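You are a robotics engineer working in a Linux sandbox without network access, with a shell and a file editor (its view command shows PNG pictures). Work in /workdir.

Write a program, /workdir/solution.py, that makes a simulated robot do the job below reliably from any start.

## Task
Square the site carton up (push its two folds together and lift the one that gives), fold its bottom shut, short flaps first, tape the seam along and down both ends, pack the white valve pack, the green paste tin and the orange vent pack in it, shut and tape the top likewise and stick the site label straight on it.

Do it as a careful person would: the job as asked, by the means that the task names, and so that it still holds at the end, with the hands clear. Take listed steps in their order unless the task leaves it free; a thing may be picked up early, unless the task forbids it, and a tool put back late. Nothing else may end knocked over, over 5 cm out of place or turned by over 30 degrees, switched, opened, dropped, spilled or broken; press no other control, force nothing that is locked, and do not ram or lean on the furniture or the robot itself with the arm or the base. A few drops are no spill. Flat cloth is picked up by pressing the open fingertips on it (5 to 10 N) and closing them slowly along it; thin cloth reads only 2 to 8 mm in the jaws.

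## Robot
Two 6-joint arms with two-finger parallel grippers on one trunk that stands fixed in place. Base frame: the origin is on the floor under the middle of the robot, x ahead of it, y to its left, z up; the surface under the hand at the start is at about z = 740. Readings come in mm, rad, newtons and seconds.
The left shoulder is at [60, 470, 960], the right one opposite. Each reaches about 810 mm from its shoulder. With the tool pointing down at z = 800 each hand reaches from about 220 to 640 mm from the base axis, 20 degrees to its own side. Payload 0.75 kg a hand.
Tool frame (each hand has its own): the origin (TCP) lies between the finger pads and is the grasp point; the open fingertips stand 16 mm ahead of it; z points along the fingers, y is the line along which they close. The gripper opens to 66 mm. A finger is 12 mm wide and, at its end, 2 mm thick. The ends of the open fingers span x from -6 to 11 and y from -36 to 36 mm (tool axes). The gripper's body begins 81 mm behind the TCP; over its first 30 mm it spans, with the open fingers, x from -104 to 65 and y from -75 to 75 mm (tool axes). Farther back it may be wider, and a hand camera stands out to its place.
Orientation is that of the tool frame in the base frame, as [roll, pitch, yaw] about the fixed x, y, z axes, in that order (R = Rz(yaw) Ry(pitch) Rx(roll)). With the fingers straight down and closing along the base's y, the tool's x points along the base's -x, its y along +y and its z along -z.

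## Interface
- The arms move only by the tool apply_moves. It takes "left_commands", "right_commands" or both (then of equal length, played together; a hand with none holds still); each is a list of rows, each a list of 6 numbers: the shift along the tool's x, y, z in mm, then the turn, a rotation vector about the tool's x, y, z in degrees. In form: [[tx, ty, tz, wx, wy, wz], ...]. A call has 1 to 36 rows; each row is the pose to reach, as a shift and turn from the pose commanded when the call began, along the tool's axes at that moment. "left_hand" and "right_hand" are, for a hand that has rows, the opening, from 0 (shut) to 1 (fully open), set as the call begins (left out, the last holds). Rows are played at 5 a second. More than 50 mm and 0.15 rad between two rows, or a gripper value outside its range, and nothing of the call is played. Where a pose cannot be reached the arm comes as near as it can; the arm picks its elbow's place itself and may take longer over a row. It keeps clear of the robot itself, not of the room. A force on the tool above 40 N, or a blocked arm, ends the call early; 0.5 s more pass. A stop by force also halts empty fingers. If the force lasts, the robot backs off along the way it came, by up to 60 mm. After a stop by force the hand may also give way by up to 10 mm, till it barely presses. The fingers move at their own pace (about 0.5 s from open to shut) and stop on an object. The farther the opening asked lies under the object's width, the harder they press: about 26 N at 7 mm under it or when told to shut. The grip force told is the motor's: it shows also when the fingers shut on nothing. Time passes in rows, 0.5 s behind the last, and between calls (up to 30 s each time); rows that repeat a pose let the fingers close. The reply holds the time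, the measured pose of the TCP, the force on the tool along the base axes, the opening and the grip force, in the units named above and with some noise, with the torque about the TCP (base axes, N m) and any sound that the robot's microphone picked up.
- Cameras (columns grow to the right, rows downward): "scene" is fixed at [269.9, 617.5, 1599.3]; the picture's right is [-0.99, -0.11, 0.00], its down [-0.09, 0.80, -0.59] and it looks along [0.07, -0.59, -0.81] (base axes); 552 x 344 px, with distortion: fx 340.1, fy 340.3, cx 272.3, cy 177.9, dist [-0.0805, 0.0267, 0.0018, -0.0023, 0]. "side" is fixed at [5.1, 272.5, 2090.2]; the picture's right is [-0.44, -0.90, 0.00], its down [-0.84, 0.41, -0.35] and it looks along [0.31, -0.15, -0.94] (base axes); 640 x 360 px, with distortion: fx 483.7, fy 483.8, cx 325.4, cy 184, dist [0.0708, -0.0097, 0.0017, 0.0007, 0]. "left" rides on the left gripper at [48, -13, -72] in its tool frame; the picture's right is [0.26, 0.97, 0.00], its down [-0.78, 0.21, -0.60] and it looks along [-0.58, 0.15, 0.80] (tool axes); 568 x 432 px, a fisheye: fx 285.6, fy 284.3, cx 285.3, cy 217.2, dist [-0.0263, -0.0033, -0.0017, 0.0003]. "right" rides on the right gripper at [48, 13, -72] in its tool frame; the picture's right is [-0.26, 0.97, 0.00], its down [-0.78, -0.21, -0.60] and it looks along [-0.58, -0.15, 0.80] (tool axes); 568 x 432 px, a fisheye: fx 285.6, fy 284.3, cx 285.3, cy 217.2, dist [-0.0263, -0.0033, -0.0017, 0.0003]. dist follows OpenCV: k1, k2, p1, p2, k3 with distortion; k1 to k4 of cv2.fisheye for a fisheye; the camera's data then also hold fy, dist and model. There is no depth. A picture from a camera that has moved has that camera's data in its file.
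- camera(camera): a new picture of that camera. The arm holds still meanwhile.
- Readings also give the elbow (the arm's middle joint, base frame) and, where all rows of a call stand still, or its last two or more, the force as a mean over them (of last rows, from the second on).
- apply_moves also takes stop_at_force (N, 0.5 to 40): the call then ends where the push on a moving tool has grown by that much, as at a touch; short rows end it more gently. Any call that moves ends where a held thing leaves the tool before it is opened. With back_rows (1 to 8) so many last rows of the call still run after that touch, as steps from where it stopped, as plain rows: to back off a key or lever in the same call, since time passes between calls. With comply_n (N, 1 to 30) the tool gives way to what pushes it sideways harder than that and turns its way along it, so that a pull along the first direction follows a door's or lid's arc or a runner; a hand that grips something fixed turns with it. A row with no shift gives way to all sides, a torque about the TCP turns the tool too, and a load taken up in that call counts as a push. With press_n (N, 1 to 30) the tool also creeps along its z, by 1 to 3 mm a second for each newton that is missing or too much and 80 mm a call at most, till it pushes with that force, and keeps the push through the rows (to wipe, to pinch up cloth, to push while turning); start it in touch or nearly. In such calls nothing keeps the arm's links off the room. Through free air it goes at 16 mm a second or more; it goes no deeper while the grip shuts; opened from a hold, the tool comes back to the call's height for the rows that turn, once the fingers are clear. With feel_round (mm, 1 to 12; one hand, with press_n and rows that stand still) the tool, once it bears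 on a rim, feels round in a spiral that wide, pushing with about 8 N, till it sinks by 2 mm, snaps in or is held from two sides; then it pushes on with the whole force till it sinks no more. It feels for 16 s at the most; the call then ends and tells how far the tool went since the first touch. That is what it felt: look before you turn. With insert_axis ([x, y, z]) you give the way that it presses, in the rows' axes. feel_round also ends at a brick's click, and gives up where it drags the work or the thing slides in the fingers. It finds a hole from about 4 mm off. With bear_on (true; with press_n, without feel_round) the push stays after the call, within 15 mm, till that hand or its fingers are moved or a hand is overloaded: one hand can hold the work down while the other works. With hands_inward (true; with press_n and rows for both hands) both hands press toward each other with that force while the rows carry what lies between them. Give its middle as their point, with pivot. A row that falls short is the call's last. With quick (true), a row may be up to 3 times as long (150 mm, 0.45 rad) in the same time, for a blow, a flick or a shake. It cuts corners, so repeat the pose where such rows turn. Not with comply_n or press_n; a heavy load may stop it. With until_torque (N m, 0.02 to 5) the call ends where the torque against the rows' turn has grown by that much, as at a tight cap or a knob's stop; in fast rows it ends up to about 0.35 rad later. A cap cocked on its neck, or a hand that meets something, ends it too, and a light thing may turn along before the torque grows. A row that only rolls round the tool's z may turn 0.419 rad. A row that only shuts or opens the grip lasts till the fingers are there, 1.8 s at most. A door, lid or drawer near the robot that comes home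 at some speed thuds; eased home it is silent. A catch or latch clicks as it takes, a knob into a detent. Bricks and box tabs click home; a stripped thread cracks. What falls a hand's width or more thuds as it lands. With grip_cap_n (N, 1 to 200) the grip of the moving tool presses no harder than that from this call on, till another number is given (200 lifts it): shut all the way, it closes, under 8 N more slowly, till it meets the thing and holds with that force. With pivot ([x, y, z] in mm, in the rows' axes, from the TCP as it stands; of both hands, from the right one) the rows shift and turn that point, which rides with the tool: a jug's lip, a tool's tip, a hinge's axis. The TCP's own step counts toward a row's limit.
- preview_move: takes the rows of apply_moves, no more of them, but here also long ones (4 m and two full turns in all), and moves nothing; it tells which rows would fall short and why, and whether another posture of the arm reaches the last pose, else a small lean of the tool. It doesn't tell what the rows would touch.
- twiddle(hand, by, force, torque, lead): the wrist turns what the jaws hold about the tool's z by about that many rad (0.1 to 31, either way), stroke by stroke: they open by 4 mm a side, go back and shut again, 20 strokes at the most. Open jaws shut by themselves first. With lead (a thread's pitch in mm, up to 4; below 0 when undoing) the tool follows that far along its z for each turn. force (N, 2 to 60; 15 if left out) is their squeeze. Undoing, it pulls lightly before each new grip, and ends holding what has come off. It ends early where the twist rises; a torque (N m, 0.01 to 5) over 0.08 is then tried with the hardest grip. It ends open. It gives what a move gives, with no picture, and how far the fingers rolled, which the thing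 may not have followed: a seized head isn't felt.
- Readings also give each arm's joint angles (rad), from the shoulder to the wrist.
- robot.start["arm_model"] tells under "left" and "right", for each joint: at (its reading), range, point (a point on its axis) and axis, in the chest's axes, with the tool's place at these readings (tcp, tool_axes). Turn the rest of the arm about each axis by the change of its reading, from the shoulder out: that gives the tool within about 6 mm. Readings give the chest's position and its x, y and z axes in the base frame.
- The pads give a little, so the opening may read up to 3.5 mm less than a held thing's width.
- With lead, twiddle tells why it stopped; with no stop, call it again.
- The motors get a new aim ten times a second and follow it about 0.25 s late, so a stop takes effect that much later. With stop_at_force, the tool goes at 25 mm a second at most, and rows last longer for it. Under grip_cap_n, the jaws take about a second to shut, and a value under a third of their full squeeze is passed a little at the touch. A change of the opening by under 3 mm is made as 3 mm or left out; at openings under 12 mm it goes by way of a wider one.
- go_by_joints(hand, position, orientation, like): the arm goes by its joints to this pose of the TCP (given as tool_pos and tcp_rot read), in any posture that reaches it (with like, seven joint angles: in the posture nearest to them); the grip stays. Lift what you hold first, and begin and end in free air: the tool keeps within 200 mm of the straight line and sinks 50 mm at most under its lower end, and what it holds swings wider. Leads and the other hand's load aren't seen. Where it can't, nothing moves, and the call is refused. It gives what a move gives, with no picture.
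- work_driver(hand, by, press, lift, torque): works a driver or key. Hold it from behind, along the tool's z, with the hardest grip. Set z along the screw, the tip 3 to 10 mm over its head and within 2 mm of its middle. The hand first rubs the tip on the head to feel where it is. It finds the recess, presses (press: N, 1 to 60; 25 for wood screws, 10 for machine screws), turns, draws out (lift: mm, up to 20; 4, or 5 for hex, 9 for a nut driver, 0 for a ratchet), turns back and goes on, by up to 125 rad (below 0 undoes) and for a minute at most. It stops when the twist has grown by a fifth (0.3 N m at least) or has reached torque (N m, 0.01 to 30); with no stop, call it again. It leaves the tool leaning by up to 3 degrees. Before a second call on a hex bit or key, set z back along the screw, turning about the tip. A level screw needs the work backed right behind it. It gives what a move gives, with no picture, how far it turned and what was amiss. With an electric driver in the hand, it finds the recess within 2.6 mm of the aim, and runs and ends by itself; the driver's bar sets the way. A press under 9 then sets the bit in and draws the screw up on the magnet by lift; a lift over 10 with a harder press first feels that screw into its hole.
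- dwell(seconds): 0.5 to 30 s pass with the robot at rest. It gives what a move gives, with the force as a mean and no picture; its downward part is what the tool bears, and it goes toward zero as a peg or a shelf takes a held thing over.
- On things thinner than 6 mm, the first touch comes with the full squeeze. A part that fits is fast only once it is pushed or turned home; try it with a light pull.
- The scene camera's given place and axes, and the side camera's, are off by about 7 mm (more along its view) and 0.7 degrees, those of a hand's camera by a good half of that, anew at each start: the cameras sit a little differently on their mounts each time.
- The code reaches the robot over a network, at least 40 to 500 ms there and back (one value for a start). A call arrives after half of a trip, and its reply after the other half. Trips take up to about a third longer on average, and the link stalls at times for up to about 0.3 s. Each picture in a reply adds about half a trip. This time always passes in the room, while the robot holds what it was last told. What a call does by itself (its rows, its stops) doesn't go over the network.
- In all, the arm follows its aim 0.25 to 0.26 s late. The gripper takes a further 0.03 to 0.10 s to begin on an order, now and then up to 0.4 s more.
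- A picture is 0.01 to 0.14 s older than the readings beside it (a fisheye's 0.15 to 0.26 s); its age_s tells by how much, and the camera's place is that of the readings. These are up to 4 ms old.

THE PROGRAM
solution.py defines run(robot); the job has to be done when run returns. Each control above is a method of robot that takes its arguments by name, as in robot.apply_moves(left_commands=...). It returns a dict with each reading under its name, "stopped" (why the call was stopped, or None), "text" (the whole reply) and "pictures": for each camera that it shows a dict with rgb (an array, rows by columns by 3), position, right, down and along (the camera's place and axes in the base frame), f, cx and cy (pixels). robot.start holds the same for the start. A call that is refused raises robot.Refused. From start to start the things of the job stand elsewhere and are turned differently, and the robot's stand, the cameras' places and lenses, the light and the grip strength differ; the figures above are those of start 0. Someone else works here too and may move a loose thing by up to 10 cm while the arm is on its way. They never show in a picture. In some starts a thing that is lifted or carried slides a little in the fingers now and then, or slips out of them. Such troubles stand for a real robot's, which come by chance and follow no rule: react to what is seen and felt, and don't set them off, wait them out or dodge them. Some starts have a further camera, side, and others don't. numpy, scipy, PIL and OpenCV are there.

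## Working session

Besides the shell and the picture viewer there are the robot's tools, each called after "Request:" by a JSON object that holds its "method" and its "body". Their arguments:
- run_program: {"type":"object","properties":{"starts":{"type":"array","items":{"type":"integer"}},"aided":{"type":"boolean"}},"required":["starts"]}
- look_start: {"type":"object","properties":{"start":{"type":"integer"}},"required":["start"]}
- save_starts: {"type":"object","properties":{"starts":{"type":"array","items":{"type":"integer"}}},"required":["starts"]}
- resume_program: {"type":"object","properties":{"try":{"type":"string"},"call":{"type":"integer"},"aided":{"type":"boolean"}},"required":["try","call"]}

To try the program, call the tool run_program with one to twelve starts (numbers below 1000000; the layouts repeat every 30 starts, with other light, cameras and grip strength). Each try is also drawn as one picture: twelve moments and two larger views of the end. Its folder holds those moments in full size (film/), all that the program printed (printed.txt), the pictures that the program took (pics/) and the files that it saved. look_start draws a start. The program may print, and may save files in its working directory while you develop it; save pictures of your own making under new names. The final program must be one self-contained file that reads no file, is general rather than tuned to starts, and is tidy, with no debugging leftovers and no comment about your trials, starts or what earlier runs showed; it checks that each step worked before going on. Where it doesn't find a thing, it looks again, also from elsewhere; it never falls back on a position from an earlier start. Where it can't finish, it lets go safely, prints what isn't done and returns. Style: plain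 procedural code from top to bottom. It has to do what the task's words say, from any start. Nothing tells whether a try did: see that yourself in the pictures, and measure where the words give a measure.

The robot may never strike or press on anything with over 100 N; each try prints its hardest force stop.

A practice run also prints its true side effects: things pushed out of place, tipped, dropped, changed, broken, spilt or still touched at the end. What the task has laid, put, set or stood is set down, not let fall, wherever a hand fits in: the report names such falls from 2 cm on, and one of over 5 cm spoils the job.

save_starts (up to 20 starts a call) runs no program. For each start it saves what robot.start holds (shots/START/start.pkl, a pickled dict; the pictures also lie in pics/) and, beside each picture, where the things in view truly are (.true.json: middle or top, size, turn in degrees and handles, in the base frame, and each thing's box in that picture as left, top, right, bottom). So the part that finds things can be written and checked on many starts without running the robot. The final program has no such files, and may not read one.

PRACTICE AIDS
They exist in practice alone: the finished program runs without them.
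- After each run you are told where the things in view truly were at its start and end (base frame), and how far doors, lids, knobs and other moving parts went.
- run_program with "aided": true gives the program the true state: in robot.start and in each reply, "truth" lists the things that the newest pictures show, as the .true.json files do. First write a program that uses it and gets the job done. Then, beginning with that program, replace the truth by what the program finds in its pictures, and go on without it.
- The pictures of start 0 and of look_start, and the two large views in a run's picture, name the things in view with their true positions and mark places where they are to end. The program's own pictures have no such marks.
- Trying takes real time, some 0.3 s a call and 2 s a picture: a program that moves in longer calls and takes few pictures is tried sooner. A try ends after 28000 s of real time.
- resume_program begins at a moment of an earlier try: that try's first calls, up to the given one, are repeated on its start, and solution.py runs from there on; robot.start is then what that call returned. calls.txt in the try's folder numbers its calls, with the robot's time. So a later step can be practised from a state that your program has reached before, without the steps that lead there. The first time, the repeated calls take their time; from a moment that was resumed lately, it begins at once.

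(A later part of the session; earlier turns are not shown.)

```bash
cd /workdir && ls -la . src tools state data runs | head -150
```

```text
.:
total 120
drwxr-xr-x 12 agent agent 4096 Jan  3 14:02 .
drwxr-xr-x 22 root  root  4096 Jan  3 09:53 ..
drwxr-xr-x  2 agent agent 4096 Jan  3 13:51 __pycache__
drwxr-xr-x  2 agent agent 4096 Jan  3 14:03 data
-rw-r--r--  1 agent agent 7815 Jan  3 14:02 dev.py
-rw-r--r--  1 agent agent  651 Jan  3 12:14 exp.py
-rw-r--r--  1 agent agent 4666 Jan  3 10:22 lib0.py
drwxr-xr-x  2 agent agent 4096 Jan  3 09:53 pics
-rw-r--r--  1 agent agent 1151 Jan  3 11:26 plan1.py
-rw-r--r--  1 agent agent 1123 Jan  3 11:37 plan2.py
-rw-r--r--  1 agent agent 1321 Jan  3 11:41 plan3.py
-rw-r--r--  1 agent agent  823 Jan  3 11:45 plan4.py
-rw-r--r--  1 agent agent 2203 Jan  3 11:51 plan5.py
-rw-r--r--  1 agent agent  998 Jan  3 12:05 plan6.py
-rw-r--r--  1 agent agent 1762 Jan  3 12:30 plan7.py
-rw-r--r--  1 agent agent 2685 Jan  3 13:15 plan8.py
-rw-r--r--  1 agent agent 1303 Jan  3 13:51 plan9.py
drwxr-xr-x 58 agent agent 4096 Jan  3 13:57 runs
drwxr-xr-x 32 agent agent 4096 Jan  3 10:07 shots
-rw-r--r--  1 agent agent  284 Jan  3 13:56 solution.py
drwxr-xr-x  2 agent agent 4096 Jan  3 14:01 src
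drwxr-xr-x  3 agent agent 4096 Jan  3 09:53 start0
drwxr-xr-x  2 agent agent 4096 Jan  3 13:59 state
drwxr-xr-x  3 agent agent 4096 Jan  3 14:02 tools
drwxr-xr-x  2 agent agent 4096 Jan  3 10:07 view

data:
total 96336
drwxr-xr-x  2 agent agent     4096 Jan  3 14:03 .
drwxr-xr-x 12 agent agent     4096 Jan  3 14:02 ..
-rw-r--r--  1 agent agent   129383 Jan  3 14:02 m0.pkl
-rw-r--r--  1 agent agent   168434 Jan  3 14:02 m1.pkl
-rw-r--r--  1 agent agent   100451 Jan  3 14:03 m13.pkl
-rw-r--r--  1 agent agent   152408 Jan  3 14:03 m16.pkl
-rw-r--r--  1 agent agent   161702 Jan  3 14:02 m2.pkl
-rw-r--r--  1 agent agent   119273 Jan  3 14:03 m21.pkl
-rw-r--r--  1 agent agent   145550 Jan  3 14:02 m4.pkl
-rw-r--r--  1 agent agent   119261 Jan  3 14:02 m6.pkl
-rw-r--r--  1 agent agent   105965 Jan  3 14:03 m8.pkl
-rw-r--r--  1 agent agent 10886203 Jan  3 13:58 views0.pkl
-rw-r--r--  1 agent agent 10886203 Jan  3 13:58 views1.pkl
-rw-r--r--  1 agent agent 10886203 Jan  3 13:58 views13.pkl
-rw-r--r--  1 agent agent 10886203 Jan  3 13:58 views16.pkl
-rw-r--r--  1 agent agent 10886203 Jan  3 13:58 views2.pkl
-rw-r--r--  1 agent agent 10886203 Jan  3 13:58 views21.pkl
-rw-r--r--  1 agent agent 10314351 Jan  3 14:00 views4.pkl
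-rw-r--r--  1 agent agent 10886203 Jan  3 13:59 views6.pkl
-rw-r--r--  1 agent agent 10886203 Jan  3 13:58 views8.pkl

runs:
total 236
drwxr-xr-x 58 agent agent 4096 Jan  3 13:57 .
drwxr-xr-x 12 agent agent 4096 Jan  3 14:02 ..
drwxr-xr-x  4 agent agent 4096 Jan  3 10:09 003_start0
drwxr-xr-x  4 agent agent 4096 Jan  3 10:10 004_start0
drwxr-xr-x  4 agent agent 4096 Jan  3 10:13 005_start25
drwxr-xr-x  4 agent agent 4096 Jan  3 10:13 005_start4
drwxr-xr-x  4 agent agent 4096 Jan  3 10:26 006_start25
drwxr-xr-x  4 agent agent 4096 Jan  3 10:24 006_start4
drwxr-xr-x  4 agent agent 4096 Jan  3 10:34 007_start4
drwxr-xr-x  4 agent agent 4096 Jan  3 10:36 008_start4
drwxr-xr-x  4 agent agent 4096 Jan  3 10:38 009_start4
drwxr-xr-x  4 agent agent 4096 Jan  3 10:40 010_start4
drwxr-xr-x  4 agent agent 4096 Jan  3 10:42 011_start4
drwxr-xr-x  4 agent agent 4096 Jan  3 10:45 012_start4
drwxr-xr-x  4 agent agent 4096 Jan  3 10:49 013_start4
drwxr-xr-x  4 agent agent 4096 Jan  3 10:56 014_start4
drwxr-xr-x  4 agent agent 4096 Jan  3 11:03 015_start4
drwxr-xr-x  4 agent agent 4096 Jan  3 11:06 016_start4
drwxr-xr-x  4 agent agent 4096 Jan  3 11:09 017_start4
drwxr-xr-x  4 agent agent 4096 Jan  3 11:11 018_start4
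drwxr-xr-x  4 agent agent 4096 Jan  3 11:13 019_start4
drwxr-xr-x  4 agent agent 4096 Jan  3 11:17 020_start4
drwxr-xr-x  4 agent agent 4096 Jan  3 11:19 021_start4
drwxr-xr-x  4 agent agent 4096 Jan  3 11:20 022_start4
drwxr-xr-x  4 agent agent 4096 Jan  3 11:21 023_start4
drwxr-xr-x  4 agent agent 4096 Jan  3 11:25 024_start4
drwxr-xr-x  4 agent agent 4096 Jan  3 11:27 025_start4
drwxr-xr-x  4 agent agent 4096 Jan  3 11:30 026_start4
drwxr-xr-x  4 agent agent 4096 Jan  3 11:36 027_start4
drwxr-xr-x  4 agent agent 4096 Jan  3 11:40 028_start4
drwxr-xr-x  4 agent agent 4096 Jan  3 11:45 029_start4
drwxr-xr-x  4 agent agent 4096 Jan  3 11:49 030_start4
drwxr-xr-x  4 agent agent 4096 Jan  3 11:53 031_start4
drwxr-xr-x  3 agent agent 4096 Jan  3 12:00 032_start4
drwxr-xr-x  4 agent agent 4096 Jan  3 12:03 033_start4
drwxr-xr-x  4 agent agent 4096 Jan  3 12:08 034_start4
drwxr-xr-x  4 agent agent 4096 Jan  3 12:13 035_start4
drwxr-xr-x  4 agent agent 4096 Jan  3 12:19 036_start4
drwxr-xr-x  4 agent agent 4096 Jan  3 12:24 037_start4
drwxr-xr-x  4 agent agent 4096 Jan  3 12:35 038_start4
drwxr-xr-x  4 agent agent 4096 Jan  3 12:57 039_start4
drwxr-xr-x  4 agent agent 4096 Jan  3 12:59 040_start4
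drwxr-xr-x  4 agent agent 4096 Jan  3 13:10 041_start4
drwxr-xr-x  4 agent agent 4096 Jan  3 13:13 042_start4
drwxr-xr-x  4 agent agent 4096 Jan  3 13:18 043_start4
drwxr-xr-x  4 agent agent 4096 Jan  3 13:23 044_start4
drwxr-xr-x  4 agent agent 4096 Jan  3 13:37 045_start4
drwxr-xr-x  4 agent agent 4096 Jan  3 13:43 046_start4
drwxr-xr-x  4 agent agent 4096 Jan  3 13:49 047_start4
drwxr-xr-x  4 agent agent 4096 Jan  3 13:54 048_start4
drwxr-xr-x  4 agent agent 4096 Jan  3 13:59 049_start0
drwxr-xr-x  4 agent agent 4096 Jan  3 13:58 049_start1
drwxr-xr-x  4 agent agent 4096 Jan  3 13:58 049_start13
drwxr-xr-x  4 agent agent 4096 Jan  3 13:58 049_start16
drwxr-xr-x  4 agent agent 4096 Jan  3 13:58 049_start2
drwxr-xr-x  4 agent agent 4096 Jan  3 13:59 049_start21
drwxr-xr-x  4 agent agent 4096 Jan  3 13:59 049_start6
drwxr-xr-x  4 agent agent 4096 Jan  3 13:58 049_start8
-rw-r--r--  1 agent agent 2466 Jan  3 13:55 pack048.py

src:
total 52
drwxr-xr-x  2 agent agent  4096 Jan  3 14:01 .
drwxr-xr-x 12 agent agent  4096 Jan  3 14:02 ..
-rw-r--r--  1 agent agent 20125 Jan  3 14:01 a_core.py
-rw-r--r--  1 agent agent  5722 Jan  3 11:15 b_room.py
-rw-r--r--  1 agent agent  1313 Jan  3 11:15 c_carton.py
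-rw-r--r--  1 agent agent  9565 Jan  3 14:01 d_sight.py

state:
total 253740
drwxr-xr-x  2 agent agent     4096 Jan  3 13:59 .
drwxr-xr-x 12 agent agent     4096 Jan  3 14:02 ..
-rw-r--r--  1 agent agent     9982 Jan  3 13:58 cal0.pkl
-rw-r--r--  1 agent agent    11013 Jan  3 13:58 cal1.pkl
-rw-r--r--  1 agent agent     9723 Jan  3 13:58 cal13.pkl
-rw-r--r--  1 agent agent    11047 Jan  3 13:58 cal16.pkl
-rw-r--r--  1 agent agent    10542 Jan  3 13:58 cal2.pkl
-rw-r--r--  1 agent agent    10176 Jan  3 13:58 cal21.pkl
-rw-r--r--  1 agent agent 11587034 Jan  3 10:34 cal4.pkl
-rw-r--r--  1 agent agent    11019 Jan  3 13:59 cal6.pkl
-rw-r--r--  1 agent agent    10603 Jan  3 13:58 cal8.pkl
-rw-r--r--  1 agent agent 11593822 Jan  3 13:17 fl4.pkl
-rw-r--r--  1 agent agent 11595780 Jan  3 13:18 fm4.pkl
-rw-r--r--  1 agent agent  2948173 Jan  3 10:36 gripviews.pkl
-rw-r--r--  1 agent agent 11590395 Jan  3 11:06 gun4.pkl
-rw-r--r--  1 agent agent  2947526 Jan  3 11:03 gunviews.pkl
-rw-r--r--  1 agent agent 11595555 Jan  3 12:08 lg4.pkl
-rw-r--r--  1 agent agent 11593812 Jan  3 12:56 ly4.pkl
-rw-r--r--  1 agent agent 11590165 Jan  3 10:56 ov4.pkl
-rw-r--r--  1 agent agent 11593756 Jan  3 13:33 pk4.pkl
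-rw-r--r--  1 agent agent 11592390 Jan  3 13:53 pl4.pkl
-rw-r--r--  1 agent agent 11595135 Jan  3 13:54 pm4.pkl
-rw-r--r--  1 agent agent 11595568 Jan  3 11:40 sh4.pkl
-rw-r--r--  1 agent agent 11595502 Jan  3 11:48 sh4b.pkl
-rw-r--r--  1 agent agent 11590040 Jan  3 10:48 sq4.pkl
```

```bash
cd /workdir && cat src/a_core.py
```

```text
import re

import numpy as np
import cv2
from scipy.optimize import least_squares
from scipy.spatial.transform import Rotation

X, Y, Z = np.eye(3)
BENCH = 740.0
SIDE = {"left": -1, "right": 1}
S = {}  # what the program knows: readings, calibration, the things on the bench


class Trouble(Exception):
    """A step did not work and cannot be made good."""


# ---------------------------------------------------------------- geometry

def unit(v):
    v = np.asarray(v, float)
    return v / np.linalg.norm(v)


def pose(p, R=None):
    T = np.eye(4)
    T[:3, 3] = p
    if R is not None:
        T[:3, :3] = R
    return T


def inv(T):
    return pose(-T[:3, :3].T @ T[:3, 3], T[:3, :3].T)


def at(T, points):
    return np.asarray(points, float) @ T[:3, :3].T + T[:3, 3]


def turn(degrees):
    return Rotation.from_rotvec(np.radians(np.asarray(degrees, float))).as_matrix()


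def angles(R):
    return np.degrees(Rotation.from_matrix(R).as_rotvec())


def rot_z(a):
    c, s = np.cos(a), np.sin(a)
    return np.array([[c, -s, 0], [s, c, 0], [0, 0, 1.0]])


def rot_y(a):
    c, s = np.cos(a), np.sin(a)
    return np.array([[c, 0, s], [0, 1.0, 0], [-s, 0, c]])


def sind(a):
    return np.sin(np.radians(a))


def cosd(a):
    return np.cos(np.radians(a))


def wrap(a, period=360.0):
    return (a + period / 2) % period - period / 2


def placed(x, y, yaw, z=BENCH):
    return pose([x, y, z], rot_z(np.radians(yaw)))


def yaw_of(T):
    return np.degrees(np.arctan2(T[1, 0], T[0, 0]))


def axes(z, x=None, y=None):
    """The orientation that points along z, with its x (or y) as near to the given one as can be."""
    z = unit(z)
    if x is None:
        x = np.cross(y, z)
    x = unit(x - z * np.dot(x, z))
    return np.column_stack([x, np.cross(z, x), z])


def shifted(T, d):
    return pose(T[:3, 3] + d, T[:3, :3])


def turned(T, point, degrees):
    R = turn(degrees)
    return pose(point + R @ (T[:3, 3] - point), R @ T[:3, :3])


def tip_at(point, R):
    """The tool pose that has the fingertips at a point."""
    return pose(np.asarray(point, float) - 16 * R[:, 2], R)


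def gap(A, B):
    """Shift (mm) and turn (degrees) from pose A to pose B, in base axes."""
    return np.r_[B[:3, 3] - A[:3, 3], angles(B[:3, :3] @ A[:3, :3].T)]


def between(A, B, t):
    d = gap(A, B) * t
    return pose(A[:3, 3] + d[:3], turn(d[3:]) @ A[:3, :3])


# ---------------------------------------------------------------- the arms

LOW = np.array([-3.054, -1.815, 0.035, -3.054, 0.0, -3.054])
HIGH = np.array([3.054, 1.2217, 3.1067, 3.054, 2.199, 3.054])
SOFTNESS = np.radians([0.8, 0.165, 0.13, 0.8, 0.48, 0.9])  # per N m
FRICTION = np.radians([0.13, 0.66, 0.42, 0.16, 0.2, 0.17])
PARKED = np.radians([-12.0, -14.0, 98.0, 0.0, 92.0, 0.0])


def links(hand, q):
    """Frames of the upper arm, the forearm, the wrist and the tool."""
    s = SIDE[hand]
    upper = pose([60, -470 * s, 960], rot_z(s * q[0]) @ rot_y(q[1]))
    fore = upper @ pose([60, 0, 300], rot_y(q[2]))
    wrist = fore @ pose([0, 0, 300], rot_z(s * q[3]) @ rot_y(q[4]))
    return upper, fore, wrist, wrist @ pose([0, 0, 200], rot_z(s * q[5]))


def forward(hand, q):
    return links(hand, q)[3]


def inverse(hand, T):
    """Joint angles for a tool pose, with the wrist bent forward; None where the arm is too short."""
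    s = SIDE[hand]
    w = T[:3, 3] - 200 * T[:3, 2] - [60, -470 * s, 960]
    out, upper = np.hypot(w[0], w[1]), np.hypot(60, 300)
    c = (w @ w - upper ** 2 - 300 ** 2) / (600 * upper)
    if abs(c) > 1:
        return None
    bend, crank = np.arccos(c), np.arctan2(60, 300)
    waist = np.arctan2(w[1], w[0])
    shoulder = np.arctan2(out, w[2]) - np.arctan2(300 * np.sin(bend), upper + 300 * np.cos(bend)) - crank
    M = (rot_z(waist) @ rot_y(shoulder + bend + crank)).T @ T[:3, :3]
    return np.array([s * waist, shoulder, bend + crank, s * np.arctan2(M[1, 2], M[0, 2]),
                     np.arccos(np.clip(M[2, 2], -1, 1)), s * np.arctan2(M[2, 1], -M[2, 0])])


def leeway(q):
    """Degrees left to the nearest joint limit, the stretched elbow or the stretched wrist."""
    if q is None:
        return -90.0
    return np.degrees(min((q - LOW).min(), (HIGH - q).min(), (q[2] - 0.4) / 2))


def sag(hand, q, push=np.zeros(3)):
    """How far the joints give under the arm's weight, its load and a push (N) that it exerts."""
    s = SIDE[hand]
    upper, fore, wrist, tool = links(hand, q)
    axis = np.array([s * Z, upper[:3, 1], fore[:3, 1], s * fore[:3, 2], wrist[:3, 1], s * wrist[:3, 2]])
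    lever = np.zeros((6, 3))
    lever[:2] += 5.9 * upper[:3, 2] + upper[:3, 0]
    lever[:3] += 3.3 * fore[:3, 2]
    lever += 0.65 * wrist[:3, 2] - 0.1 * tool[:3, 0]
    weight, centre = S["load"][hand]
    origin = np.array([upper[:3, 3]] * 2 + [fore[:3, 3]] + [wrist[:3, 3]] * 3)
    lever += weight * (at(tool, centre) - origin) / 1000
    torque = np.cross(lever, -Z) - np.cross(at(tool, S["point"][hand]) - origin, push) / 1000
    return SOFTNESS * (torque * axis).sum(1)


def read_pose(reply, hand):
    return pose(reply[hand + "_tool_pos"], Rotation.from_euler("xyz", reply[hand + "_tcp_rot"]).as_matrix())


def joints(hand):
    """The true joint angles, from the last reading."""
    return S["read"][hand] + S["offset"][hand]


def tool(hand):
    return forward(hand, joints(hand))


def opening(hand):
    return S["reply"][hand + "_grip_width"]


def force(hand):
    return np.array(S["reply"][hand + "_force"], float)


def take_readings(reply):
    S["reply"] = {k: v for k, v in reply.items() if k != "pictures"}
    for hand in SIDE:
        told = np.array(reply[hand + "_joint angles"])[[0, 1, 3, 4, 5, 6]]
        fine = inverse(hand, read_pose(reply, hand))
        S["read"][hand] = fine if fine is not None and np.abs(fine - told).max() < 0.02 else told


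def trust_reading(hand):
    """In free air the reading shows where the motors are aimed."""
    q = S["read"][hand]
    S["command"][hand] = forward(hand, q - sag(hand, q) + FRICTION * S["drag"][hand])
    S["aim"][hand], S["push"][hand] = joints(hand), np.zeros(3)


def commands(hand, path, push):
    """Motor poses that bring the true tool along a path of joint angles, against sag and friction."""
    out, before, drag = [], S["aim"][hand], S["drag"][hand]
    for q, now in zip(path, np.linspace(S["push"][hand], push, len(path) + 1)[1:]):
        drag = np.clip(drag + (q - before) / 0.002, -1, 1)
        before = q
        out.append((forward(hand, q - S["offset"][hand] - sag(hand, q, now) + FRICTION * drag), drag, q, now))
    return out


def play(paths, grip=None, push=None, **options):
    """Play joint paths of equal length, a row a point. Returns why they were stopped, or None.

    The hands named in push bear on something, with a force that changes steadily to the one given."""
    push = push or {}
    steps = {hand: commands(hand, path, push.get(hand, np.zeros(3))) for hand, path in paths.items()}
    first = {hand: S["command"][hand] for hand in paths}
    rows = {hand: [] for hand in paths}
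    for k in range(len(next(iter(steps.values())))):
        hops = [gap(first[hand], steps[hand][k][0]) for hand in paths]
        parts = int(max(max(np.linalg.norm(d[:3]) / 48, np.linalg.norm(d[3:]) / 8.3) for d in hops)) + 1
        for hand in paths:
            T, *rest = steps[hand][k]
            rows[hand] += [(between(first[hand], T, (i + 1) / parts), *rest) for i in range(parts)]
            first[hand] = T
    total = len(rows[hand])
    size = -(-total // -(-total // 36))
    for k in range(0, total, size):
        call = dict(options)
        for hand in paths:
            moves = [inv(S["command"][hand]) @ T for T, *_ in rows[hand][k:k + size]]
            call[hand + "_commands"] = [np.r_[M[:3, 3], angles(M[:3, :3])].round(3).tolist() for M in moves]
            if grip and hand in grip and k == 0:
                call[hand + "_hand"] = float(np.clip(grip[hand] / 66, 0, 1))
        reply = S["robot"].apply_moves(**call)
        take_readings(reply)
        stopped = reply["stopped"] or ""
        for hand in paths:
            S["command"][hand], S["drag"][hand], S["aim"][hand], S["push"][hand] = rows[hand][k:k + size][-1]
            if stopped or hand not in push:
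                trust_reading(hand)
        if "now the measured" in stopped:
            S["command"] = {hand: read_pose(reply, hand) for hand in SIDE}
        if "held thing left" in stopped and all(S["held"][hand] is None for hand in SIDE if f"{hand} hand" in stopped):
            done = min(k + int(re.search(r"row (\d+)", stopped)[1]), total) - 1
            rest = {hand: [q for _, _, q, _ in rows[hand][done:]] if hand in paths
                    else [S["aim"][hand]] * (total - done) for hand in SIDE}
            return play(rest, push={**{h: S["push"][h] for h in SIDE if h not in paths}, **push}, **options)
        if stopped:
            return stopped
    return None


def paced(paths, speed):
    """Resample joint paths of equal length to rows at a tool speed (mm/s), easing in and out."""
    cost = 0
    for hand, path in paths.items():
        tools = [forward(hand, q) for q in path]
        hops = np.array([gap(a, b) for a, b in zip(tools, tools[1:])])
        cost = np.maximum(cost, np.maximum.reduce([
            np.linalg.norm(hops[:, :3], axis=1), 5.0 * np.linalg.norm(hops[:, 3:], axis=1),
            170 * np.abs(np.diff(path, axis=0)).max(1)]))
    way = np.r_[0, np.cumsum(cost + 1e-6)]
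    count = int(way[-1] / (speed / 5)) + 1
    pace = np.minimum(1.0, 0.4 * np.minimum(np.arange(1, count + 3), np.arange(count + 2, 0, -1)))
    if way[-1] < 8:
        pace = np.ones(1)
    marks = np.cumsum(pace) / pace.sum() * way[-1]
    return {hand: np.column_stack([np.interp(marks, way, column) for column in np.array(path).T])
            for hand, path in paths.items()}


def solved(hand, poses):
    path = [inverse(hand, T) for T in poses]
    if any(leeway(q) < 0 for q in path):
        raise Trouble(f"the {hand} arm cannot reach along its way")


def follow(ways, speed=150, **options):
    """Lead the tools through lists of poses of equal length, in straight lines."""
    paths = {}
    for hand, way in ways.items():
        way = [forward(hand, S["aim"][hand])] + list(way)
        parts = max(1, 12 // (len(way) - 1))
        paths[hand] = solved(hand, way[:1] + [between(a, b, (i + 1) / parts)
                                              for a, b in zip(way, way[1:]) for i in range(parts)])
    return play(paced(paths, speed), **options)


def swing(goals, speed=200, **options):
    """Go to joint angles on a straight line of the joints."""
    return play(paced({hand: np.linspace(S["aim"][hand], q, 16) for hand, q in goals.items()}, speed), **options)


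def settle(goals, within=1.5):
    """Take out what the soft joints have left over at poses in free air."""
    for _ in range(3):
        off = {hand: T for hand, T in goals.items() if np.linalg.norm(gap(tool(hand), T)[:3]) > within}
        if not off:
            return
        play({hand: solved(hand, [T]) for hand, T in off.items()})


def bear(push, rows=4):
    """Change the force with which the hands push where they stand."""
    return play({hand: [S["aim"][hand]] * rows for hand in push}, push=push)


def set_grip(hand, width, rows=3, **options):
    """Work the fingers while the arm stands still."""
    reply = S["robot"].apply_moves(**{hand + "_commands": [[0.0] * 6] * rows,
                                      hand + "_hand": float(np.clip(width / 66, 0, 1))}, **options)
    take_readings(reply)
    return opening(hand)


def begin(robot):
    S.update(robot=robot, read={}, command={}, aim={}, push={}, mount={}, told_mount={}, fixed={}, room={},
             white={}, held={hand: None for hand in SIDE})
    for name in ("offset", "drag"):
        S[name] = {hand: np.zeros(6) for hand in SIDE}
    S["load"] = {hand: (0.0, np.zeros(3)) for hand in SIDE}
    S["point"] = {hand: 16 * Z for hand in SIDE}
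    take_readings(robot.start)
    for hand in SIDE:
        S["mount"][hand] = S["told_mount"][hand] = (
            inv(read_pose(robot.start, hand)) @ told_place(robot.start["pictures"][hand]))
        trust_reading(hand)


# ---------------------------------------------------------------- the cameras

def told_place(picture):
    u, _, v = np.linalg.svd(np.column_stack([picture["right"], picture["down"], picture["along"]]))
    return pose(picture["position"], u @ v)


def place_of(view):
    """Where the camera of a picture truly was."""
    name = view["name"]
    if name in SIDE:
        return forward(name, view["read"] + S["offset"][name]) @ S["mount"][name]
    return S["fixed"].get(name, told_place(view))


def look(name):
    """A new picture, with its camera's true place."""
    if name in SIDE:
        take_readings(S["robot"].dwell(seconds=0.5))
    view = dict(S["robot"].camera(camera=name)["pictures"][name], name=name)
    if name in SIDE:
        q = inverse(name, told_place(view) @ inv(S["told_mount"][name]))
        view["read"] = q if q is not None and np.abs(q - S["read"][name]).max() < 0.03 else S["read"][name]
    view["place"] = place_of(view)
    view["arms"] = np.vstack([arm_balls(hand, joints(hand), laden=False) for hand in SIDE])
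    return view


def project(view, points):
    """Pixels of points in the base frame."""
    points = np.asarray(points, float)
    x, y, z = at(inv(view["place"]), points.reshape(-1, 3)).T
    k = view["dist"]
    if view["model"] == "fisheye":
        r = np.hypot(x, y) + 1e-9
        t = np.arctan2(r, z)
        t2 = np.minimum(t * t, 2.5)
        g = t * (1 + t2 * (k[0] + t2 * (k[1] + t2 * (k[2] + t2 * k[3])))) / r
        u, v = x * g, y * g
    else:
        x, y = x / np.maximum(z, 1.0), y / np.maximum(z, 1.0)
        r2 = np.minimum(x * x + y * y, 1.5)
        g = 1 + r2 * (k[0] + r2 * (k[1] + r2 * k[4]))
        u = x * g + 2 * k[2] * x * y + k[3] * (r2 + 2 * x * x)
        v = y * g + 2 * k[3] * x * y + k[2] * (r2 + 2 * y * y)
    pixels = np.stack([u * view["f"] + view["cx"], v * view["fy"] + view["cy"]], -1)
    return pixels.reshape(points.shape[:-1] + (2,))


def in_picture(view, pixels, rim=4):
    rows, columns = view["rgb"].shape[:2]
    u, v = pixels[..., 0], pixels[..., 1]
    inside = (u > rim) & (v > rim) & (u < columns - 1 - rim) & (v < rows - 1 - rim)
    if view["model"] == "fisheye":
        inside &= np.hypot(u - view["cx"], v - view["cy"]) < 0.98 * view["f"] - rim
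    return inside


def grid(corner, right, down, columns, rows):
    return (np.asarray(corner, float) + np.arange(columns)[None, :, None] * np.asarray(right, float)
            + np.arange(rows)[:, None, None] * np.asarray(down, float))


def sampled(view, points, image=None):
    """What a picture shows at an array (rows, columns, 3) of points, and which of them are in it."""
    pixels = project(view, points).astype(np.float32)
    image = view["rgb"] if image is None else image
    return cv2.remap(image, pixels[..., 0], pixels[..., 1], cv2.INTER_LINEAR), in_picture(view, pixels)


# ---------------------------------------------------------------- calibration

SURVEY = np.radians([[-26, 10, 110, 61, 65, 99], [53, 7, 100, 4, 60, 83], [34, 29, 74, 34, 82, 42],
                     [47, 46, 59, -35, 83, -120], [66, 25, 86, -48, 99, -111], [36, -32, 154, -66, 50, -48],
                     [-57, -23, 141, 54, 66, 8]])


def bench_marks(view):
    """Marks in the grain of the bench: their places on it, their looks and their rays in the camera."""
    eye = view["place"][:3, 3]
    points = grid([230, eye[1] - 450, BENCH], X, Y, 620, 900)
    flat, inside = sampled(view, points)
    inside &= np.linalg.norm(points - eye, axis=2) < 1.9 * (eye[2] - BENCH)
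    grey = cv2.GaussianBlur(cv2.cvtColor(flat, cv2.COLOR_RGB2GRAY), (0, 0), 0.8)
    sift = cv2.SIFT_create(contrastThreshold=0.008, edgeThreshold=8)
    found = sift.detect(grey, cv2.erode(inside.astype(np.uint8), np.ones((9, 9))))
    found = sorted({k.pt: k for k in found}.values(), key=lambda k: -k.response)[:1500]
    if len(found) < 12:
        return None
    for k in found:
        k.angle = 0
    found, looks = sift.compute(grey, found)
    places = points[0, 0] + np.array([[*k.pt, 0] for k in found])
    return places, looks, at(inv(view["place"]), places)


def shared_marks(a, b, reach):
    """Rays to the marks that two pictures have in common."""
    unlike = (a[1] ** 2).sum(1)[:, None] + (b[1] ** 2).sum(1) - 2 * a[1] @ b[1].T
    unlike[np.hypot(a[0][:, :1] - b[0][:, 0], a[0][:, 1:2] - b[0][:, 1]) > reach] = 1e9
    partner, best = unlike.argmin(1), np.partition(unlike, 1, axis=1)
    i = np.flatnonzero((best[:, 0] < 0.7 * best[:, 1]) & (best[:, 0] < 260 ** 2)
                       & (unlike.argmin(0)[partner] == np.arange(len(partner))))
    if len(i) < 12:
        return None
    _, fits = cv2.findHomography(a[0][i, :2], b[0][partner[i], :2], cv2.RANSAC, 1.5)
    if fits is None or fits.sum() < 12:
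        return None
    i = i[fits.ravel() > 0]
    return a[2][i], b[2][partner[i]]


def calibrate(views):
    """Find the joints' offsets and the hand cameras' mounts that make all pictures of the bench agree."""
    spread = np.tile([2, 1, 1, 2, 2, 2, 4, 4, 4, 0.4, 0.4, 0.4], 2)

    def adopt(errors):
        for hand, e in zip(SIDE, errors.reshape(2, 12)):
            S["offset"][hand] = np.radians(e[:6])
            S["mount"][hand] = shifted(pose(np.zeros(3), turn(e[9:])) @ S["told_mount"][hand], e[6:9])
        for view in views:
            view["place"] = place_of(view)

    def mismatch(errors):
        adopt(errors)
        places = np.array([view["place"] for view in views])
        hits, ranges = [], 0
        for index, ray in ((first, rays_a), (second, rays_b)):
            way = np.einsum("nij,nj->ni", places[index, :3, :3], ray)
            way *= ((BENCH - places[index, 2, 3]) / way[:, 2])[:, None]
            hits.append(places[index, :2, 3] + way[:, :2])
            ranges = ranges + np.linalg.norm(way, axis=1)
        return (hits[0] - hits[1]) * (600 / ranges)[:, None]

    errors = np.zeros(24)
    for reach, scales in ((110, (30, 10, 4, 2, 1)), (6, (1, 0.7, 0.7))):
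        marks = [bench_marks(view) for view in views]
        pairs = [(i, j, shared_marks(marks[i], marks[j], reach))
                 for i in range(len(views)) for j in range(i) if marks[i] and marks[j]]
        pairs = [p for p in pairs if p[2]]
        if sum(views[i]["name"] != views[j]["name"] for i, j, _ in pairs) < 2 or len(pairs) < len(views):
            return False
        first, second = (np.concatenate([[p[k]] * len(p[2][0]) for p in pairs]) for k in (0, 1))
        rays_a, rays_b = (np.vstack([p[2][k] for p in pairs]) for k in (0, 1))
        share = np.concatenate([[min(1.0, 30 / len(p[2][0]))] * len(p[2][0]) for p in pairs])
        for scale in scales:
            for _ in range(2):
                miss = mismatch(errors)
                weight = np.repeat(share / (scale ** 2 + (miss ** 2).sum(1)), 2)
                slope = np.column_stack([(mismatch(errors + d) - miss).ravel() * 1e3 for d in np.eye(24) / 1e3])
                errors = errors - np.linalg.solve(slope.T @ (slope * weight[:, None]) + np.diag(spread ** -2.0),
                                                  slope.T @ (miss.ravel() * weight) + errors / spread ** 2)
        left_over = np.median(np.linalg.norm(mismatch(errors), axis=1))
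    for hand in SIDE:
        S["aim"][hand] = joints(hand)
    S["fit"] = (len(pairs), len(first), left_over, errors)
    return left_over < 1.5


def survey():
    """Look the bench over with both hand cameras and calibrate the arms on what they saw."""
    views = []
    swing({hand: PARKED for hand in SIDE})
    for extra in (0.0, 0.12):
        for hand in SIDE:
            for q in SURVEY:
                swing({hand: q - [extra, 0, extra / 2, 0, 0, 2 * extra]})
                views.append(look(hand))
            swing({hand: PARKED})
        if calibrate(views):
            return views
    raise Trouble("the arms could not be calibrated on the bench")
```

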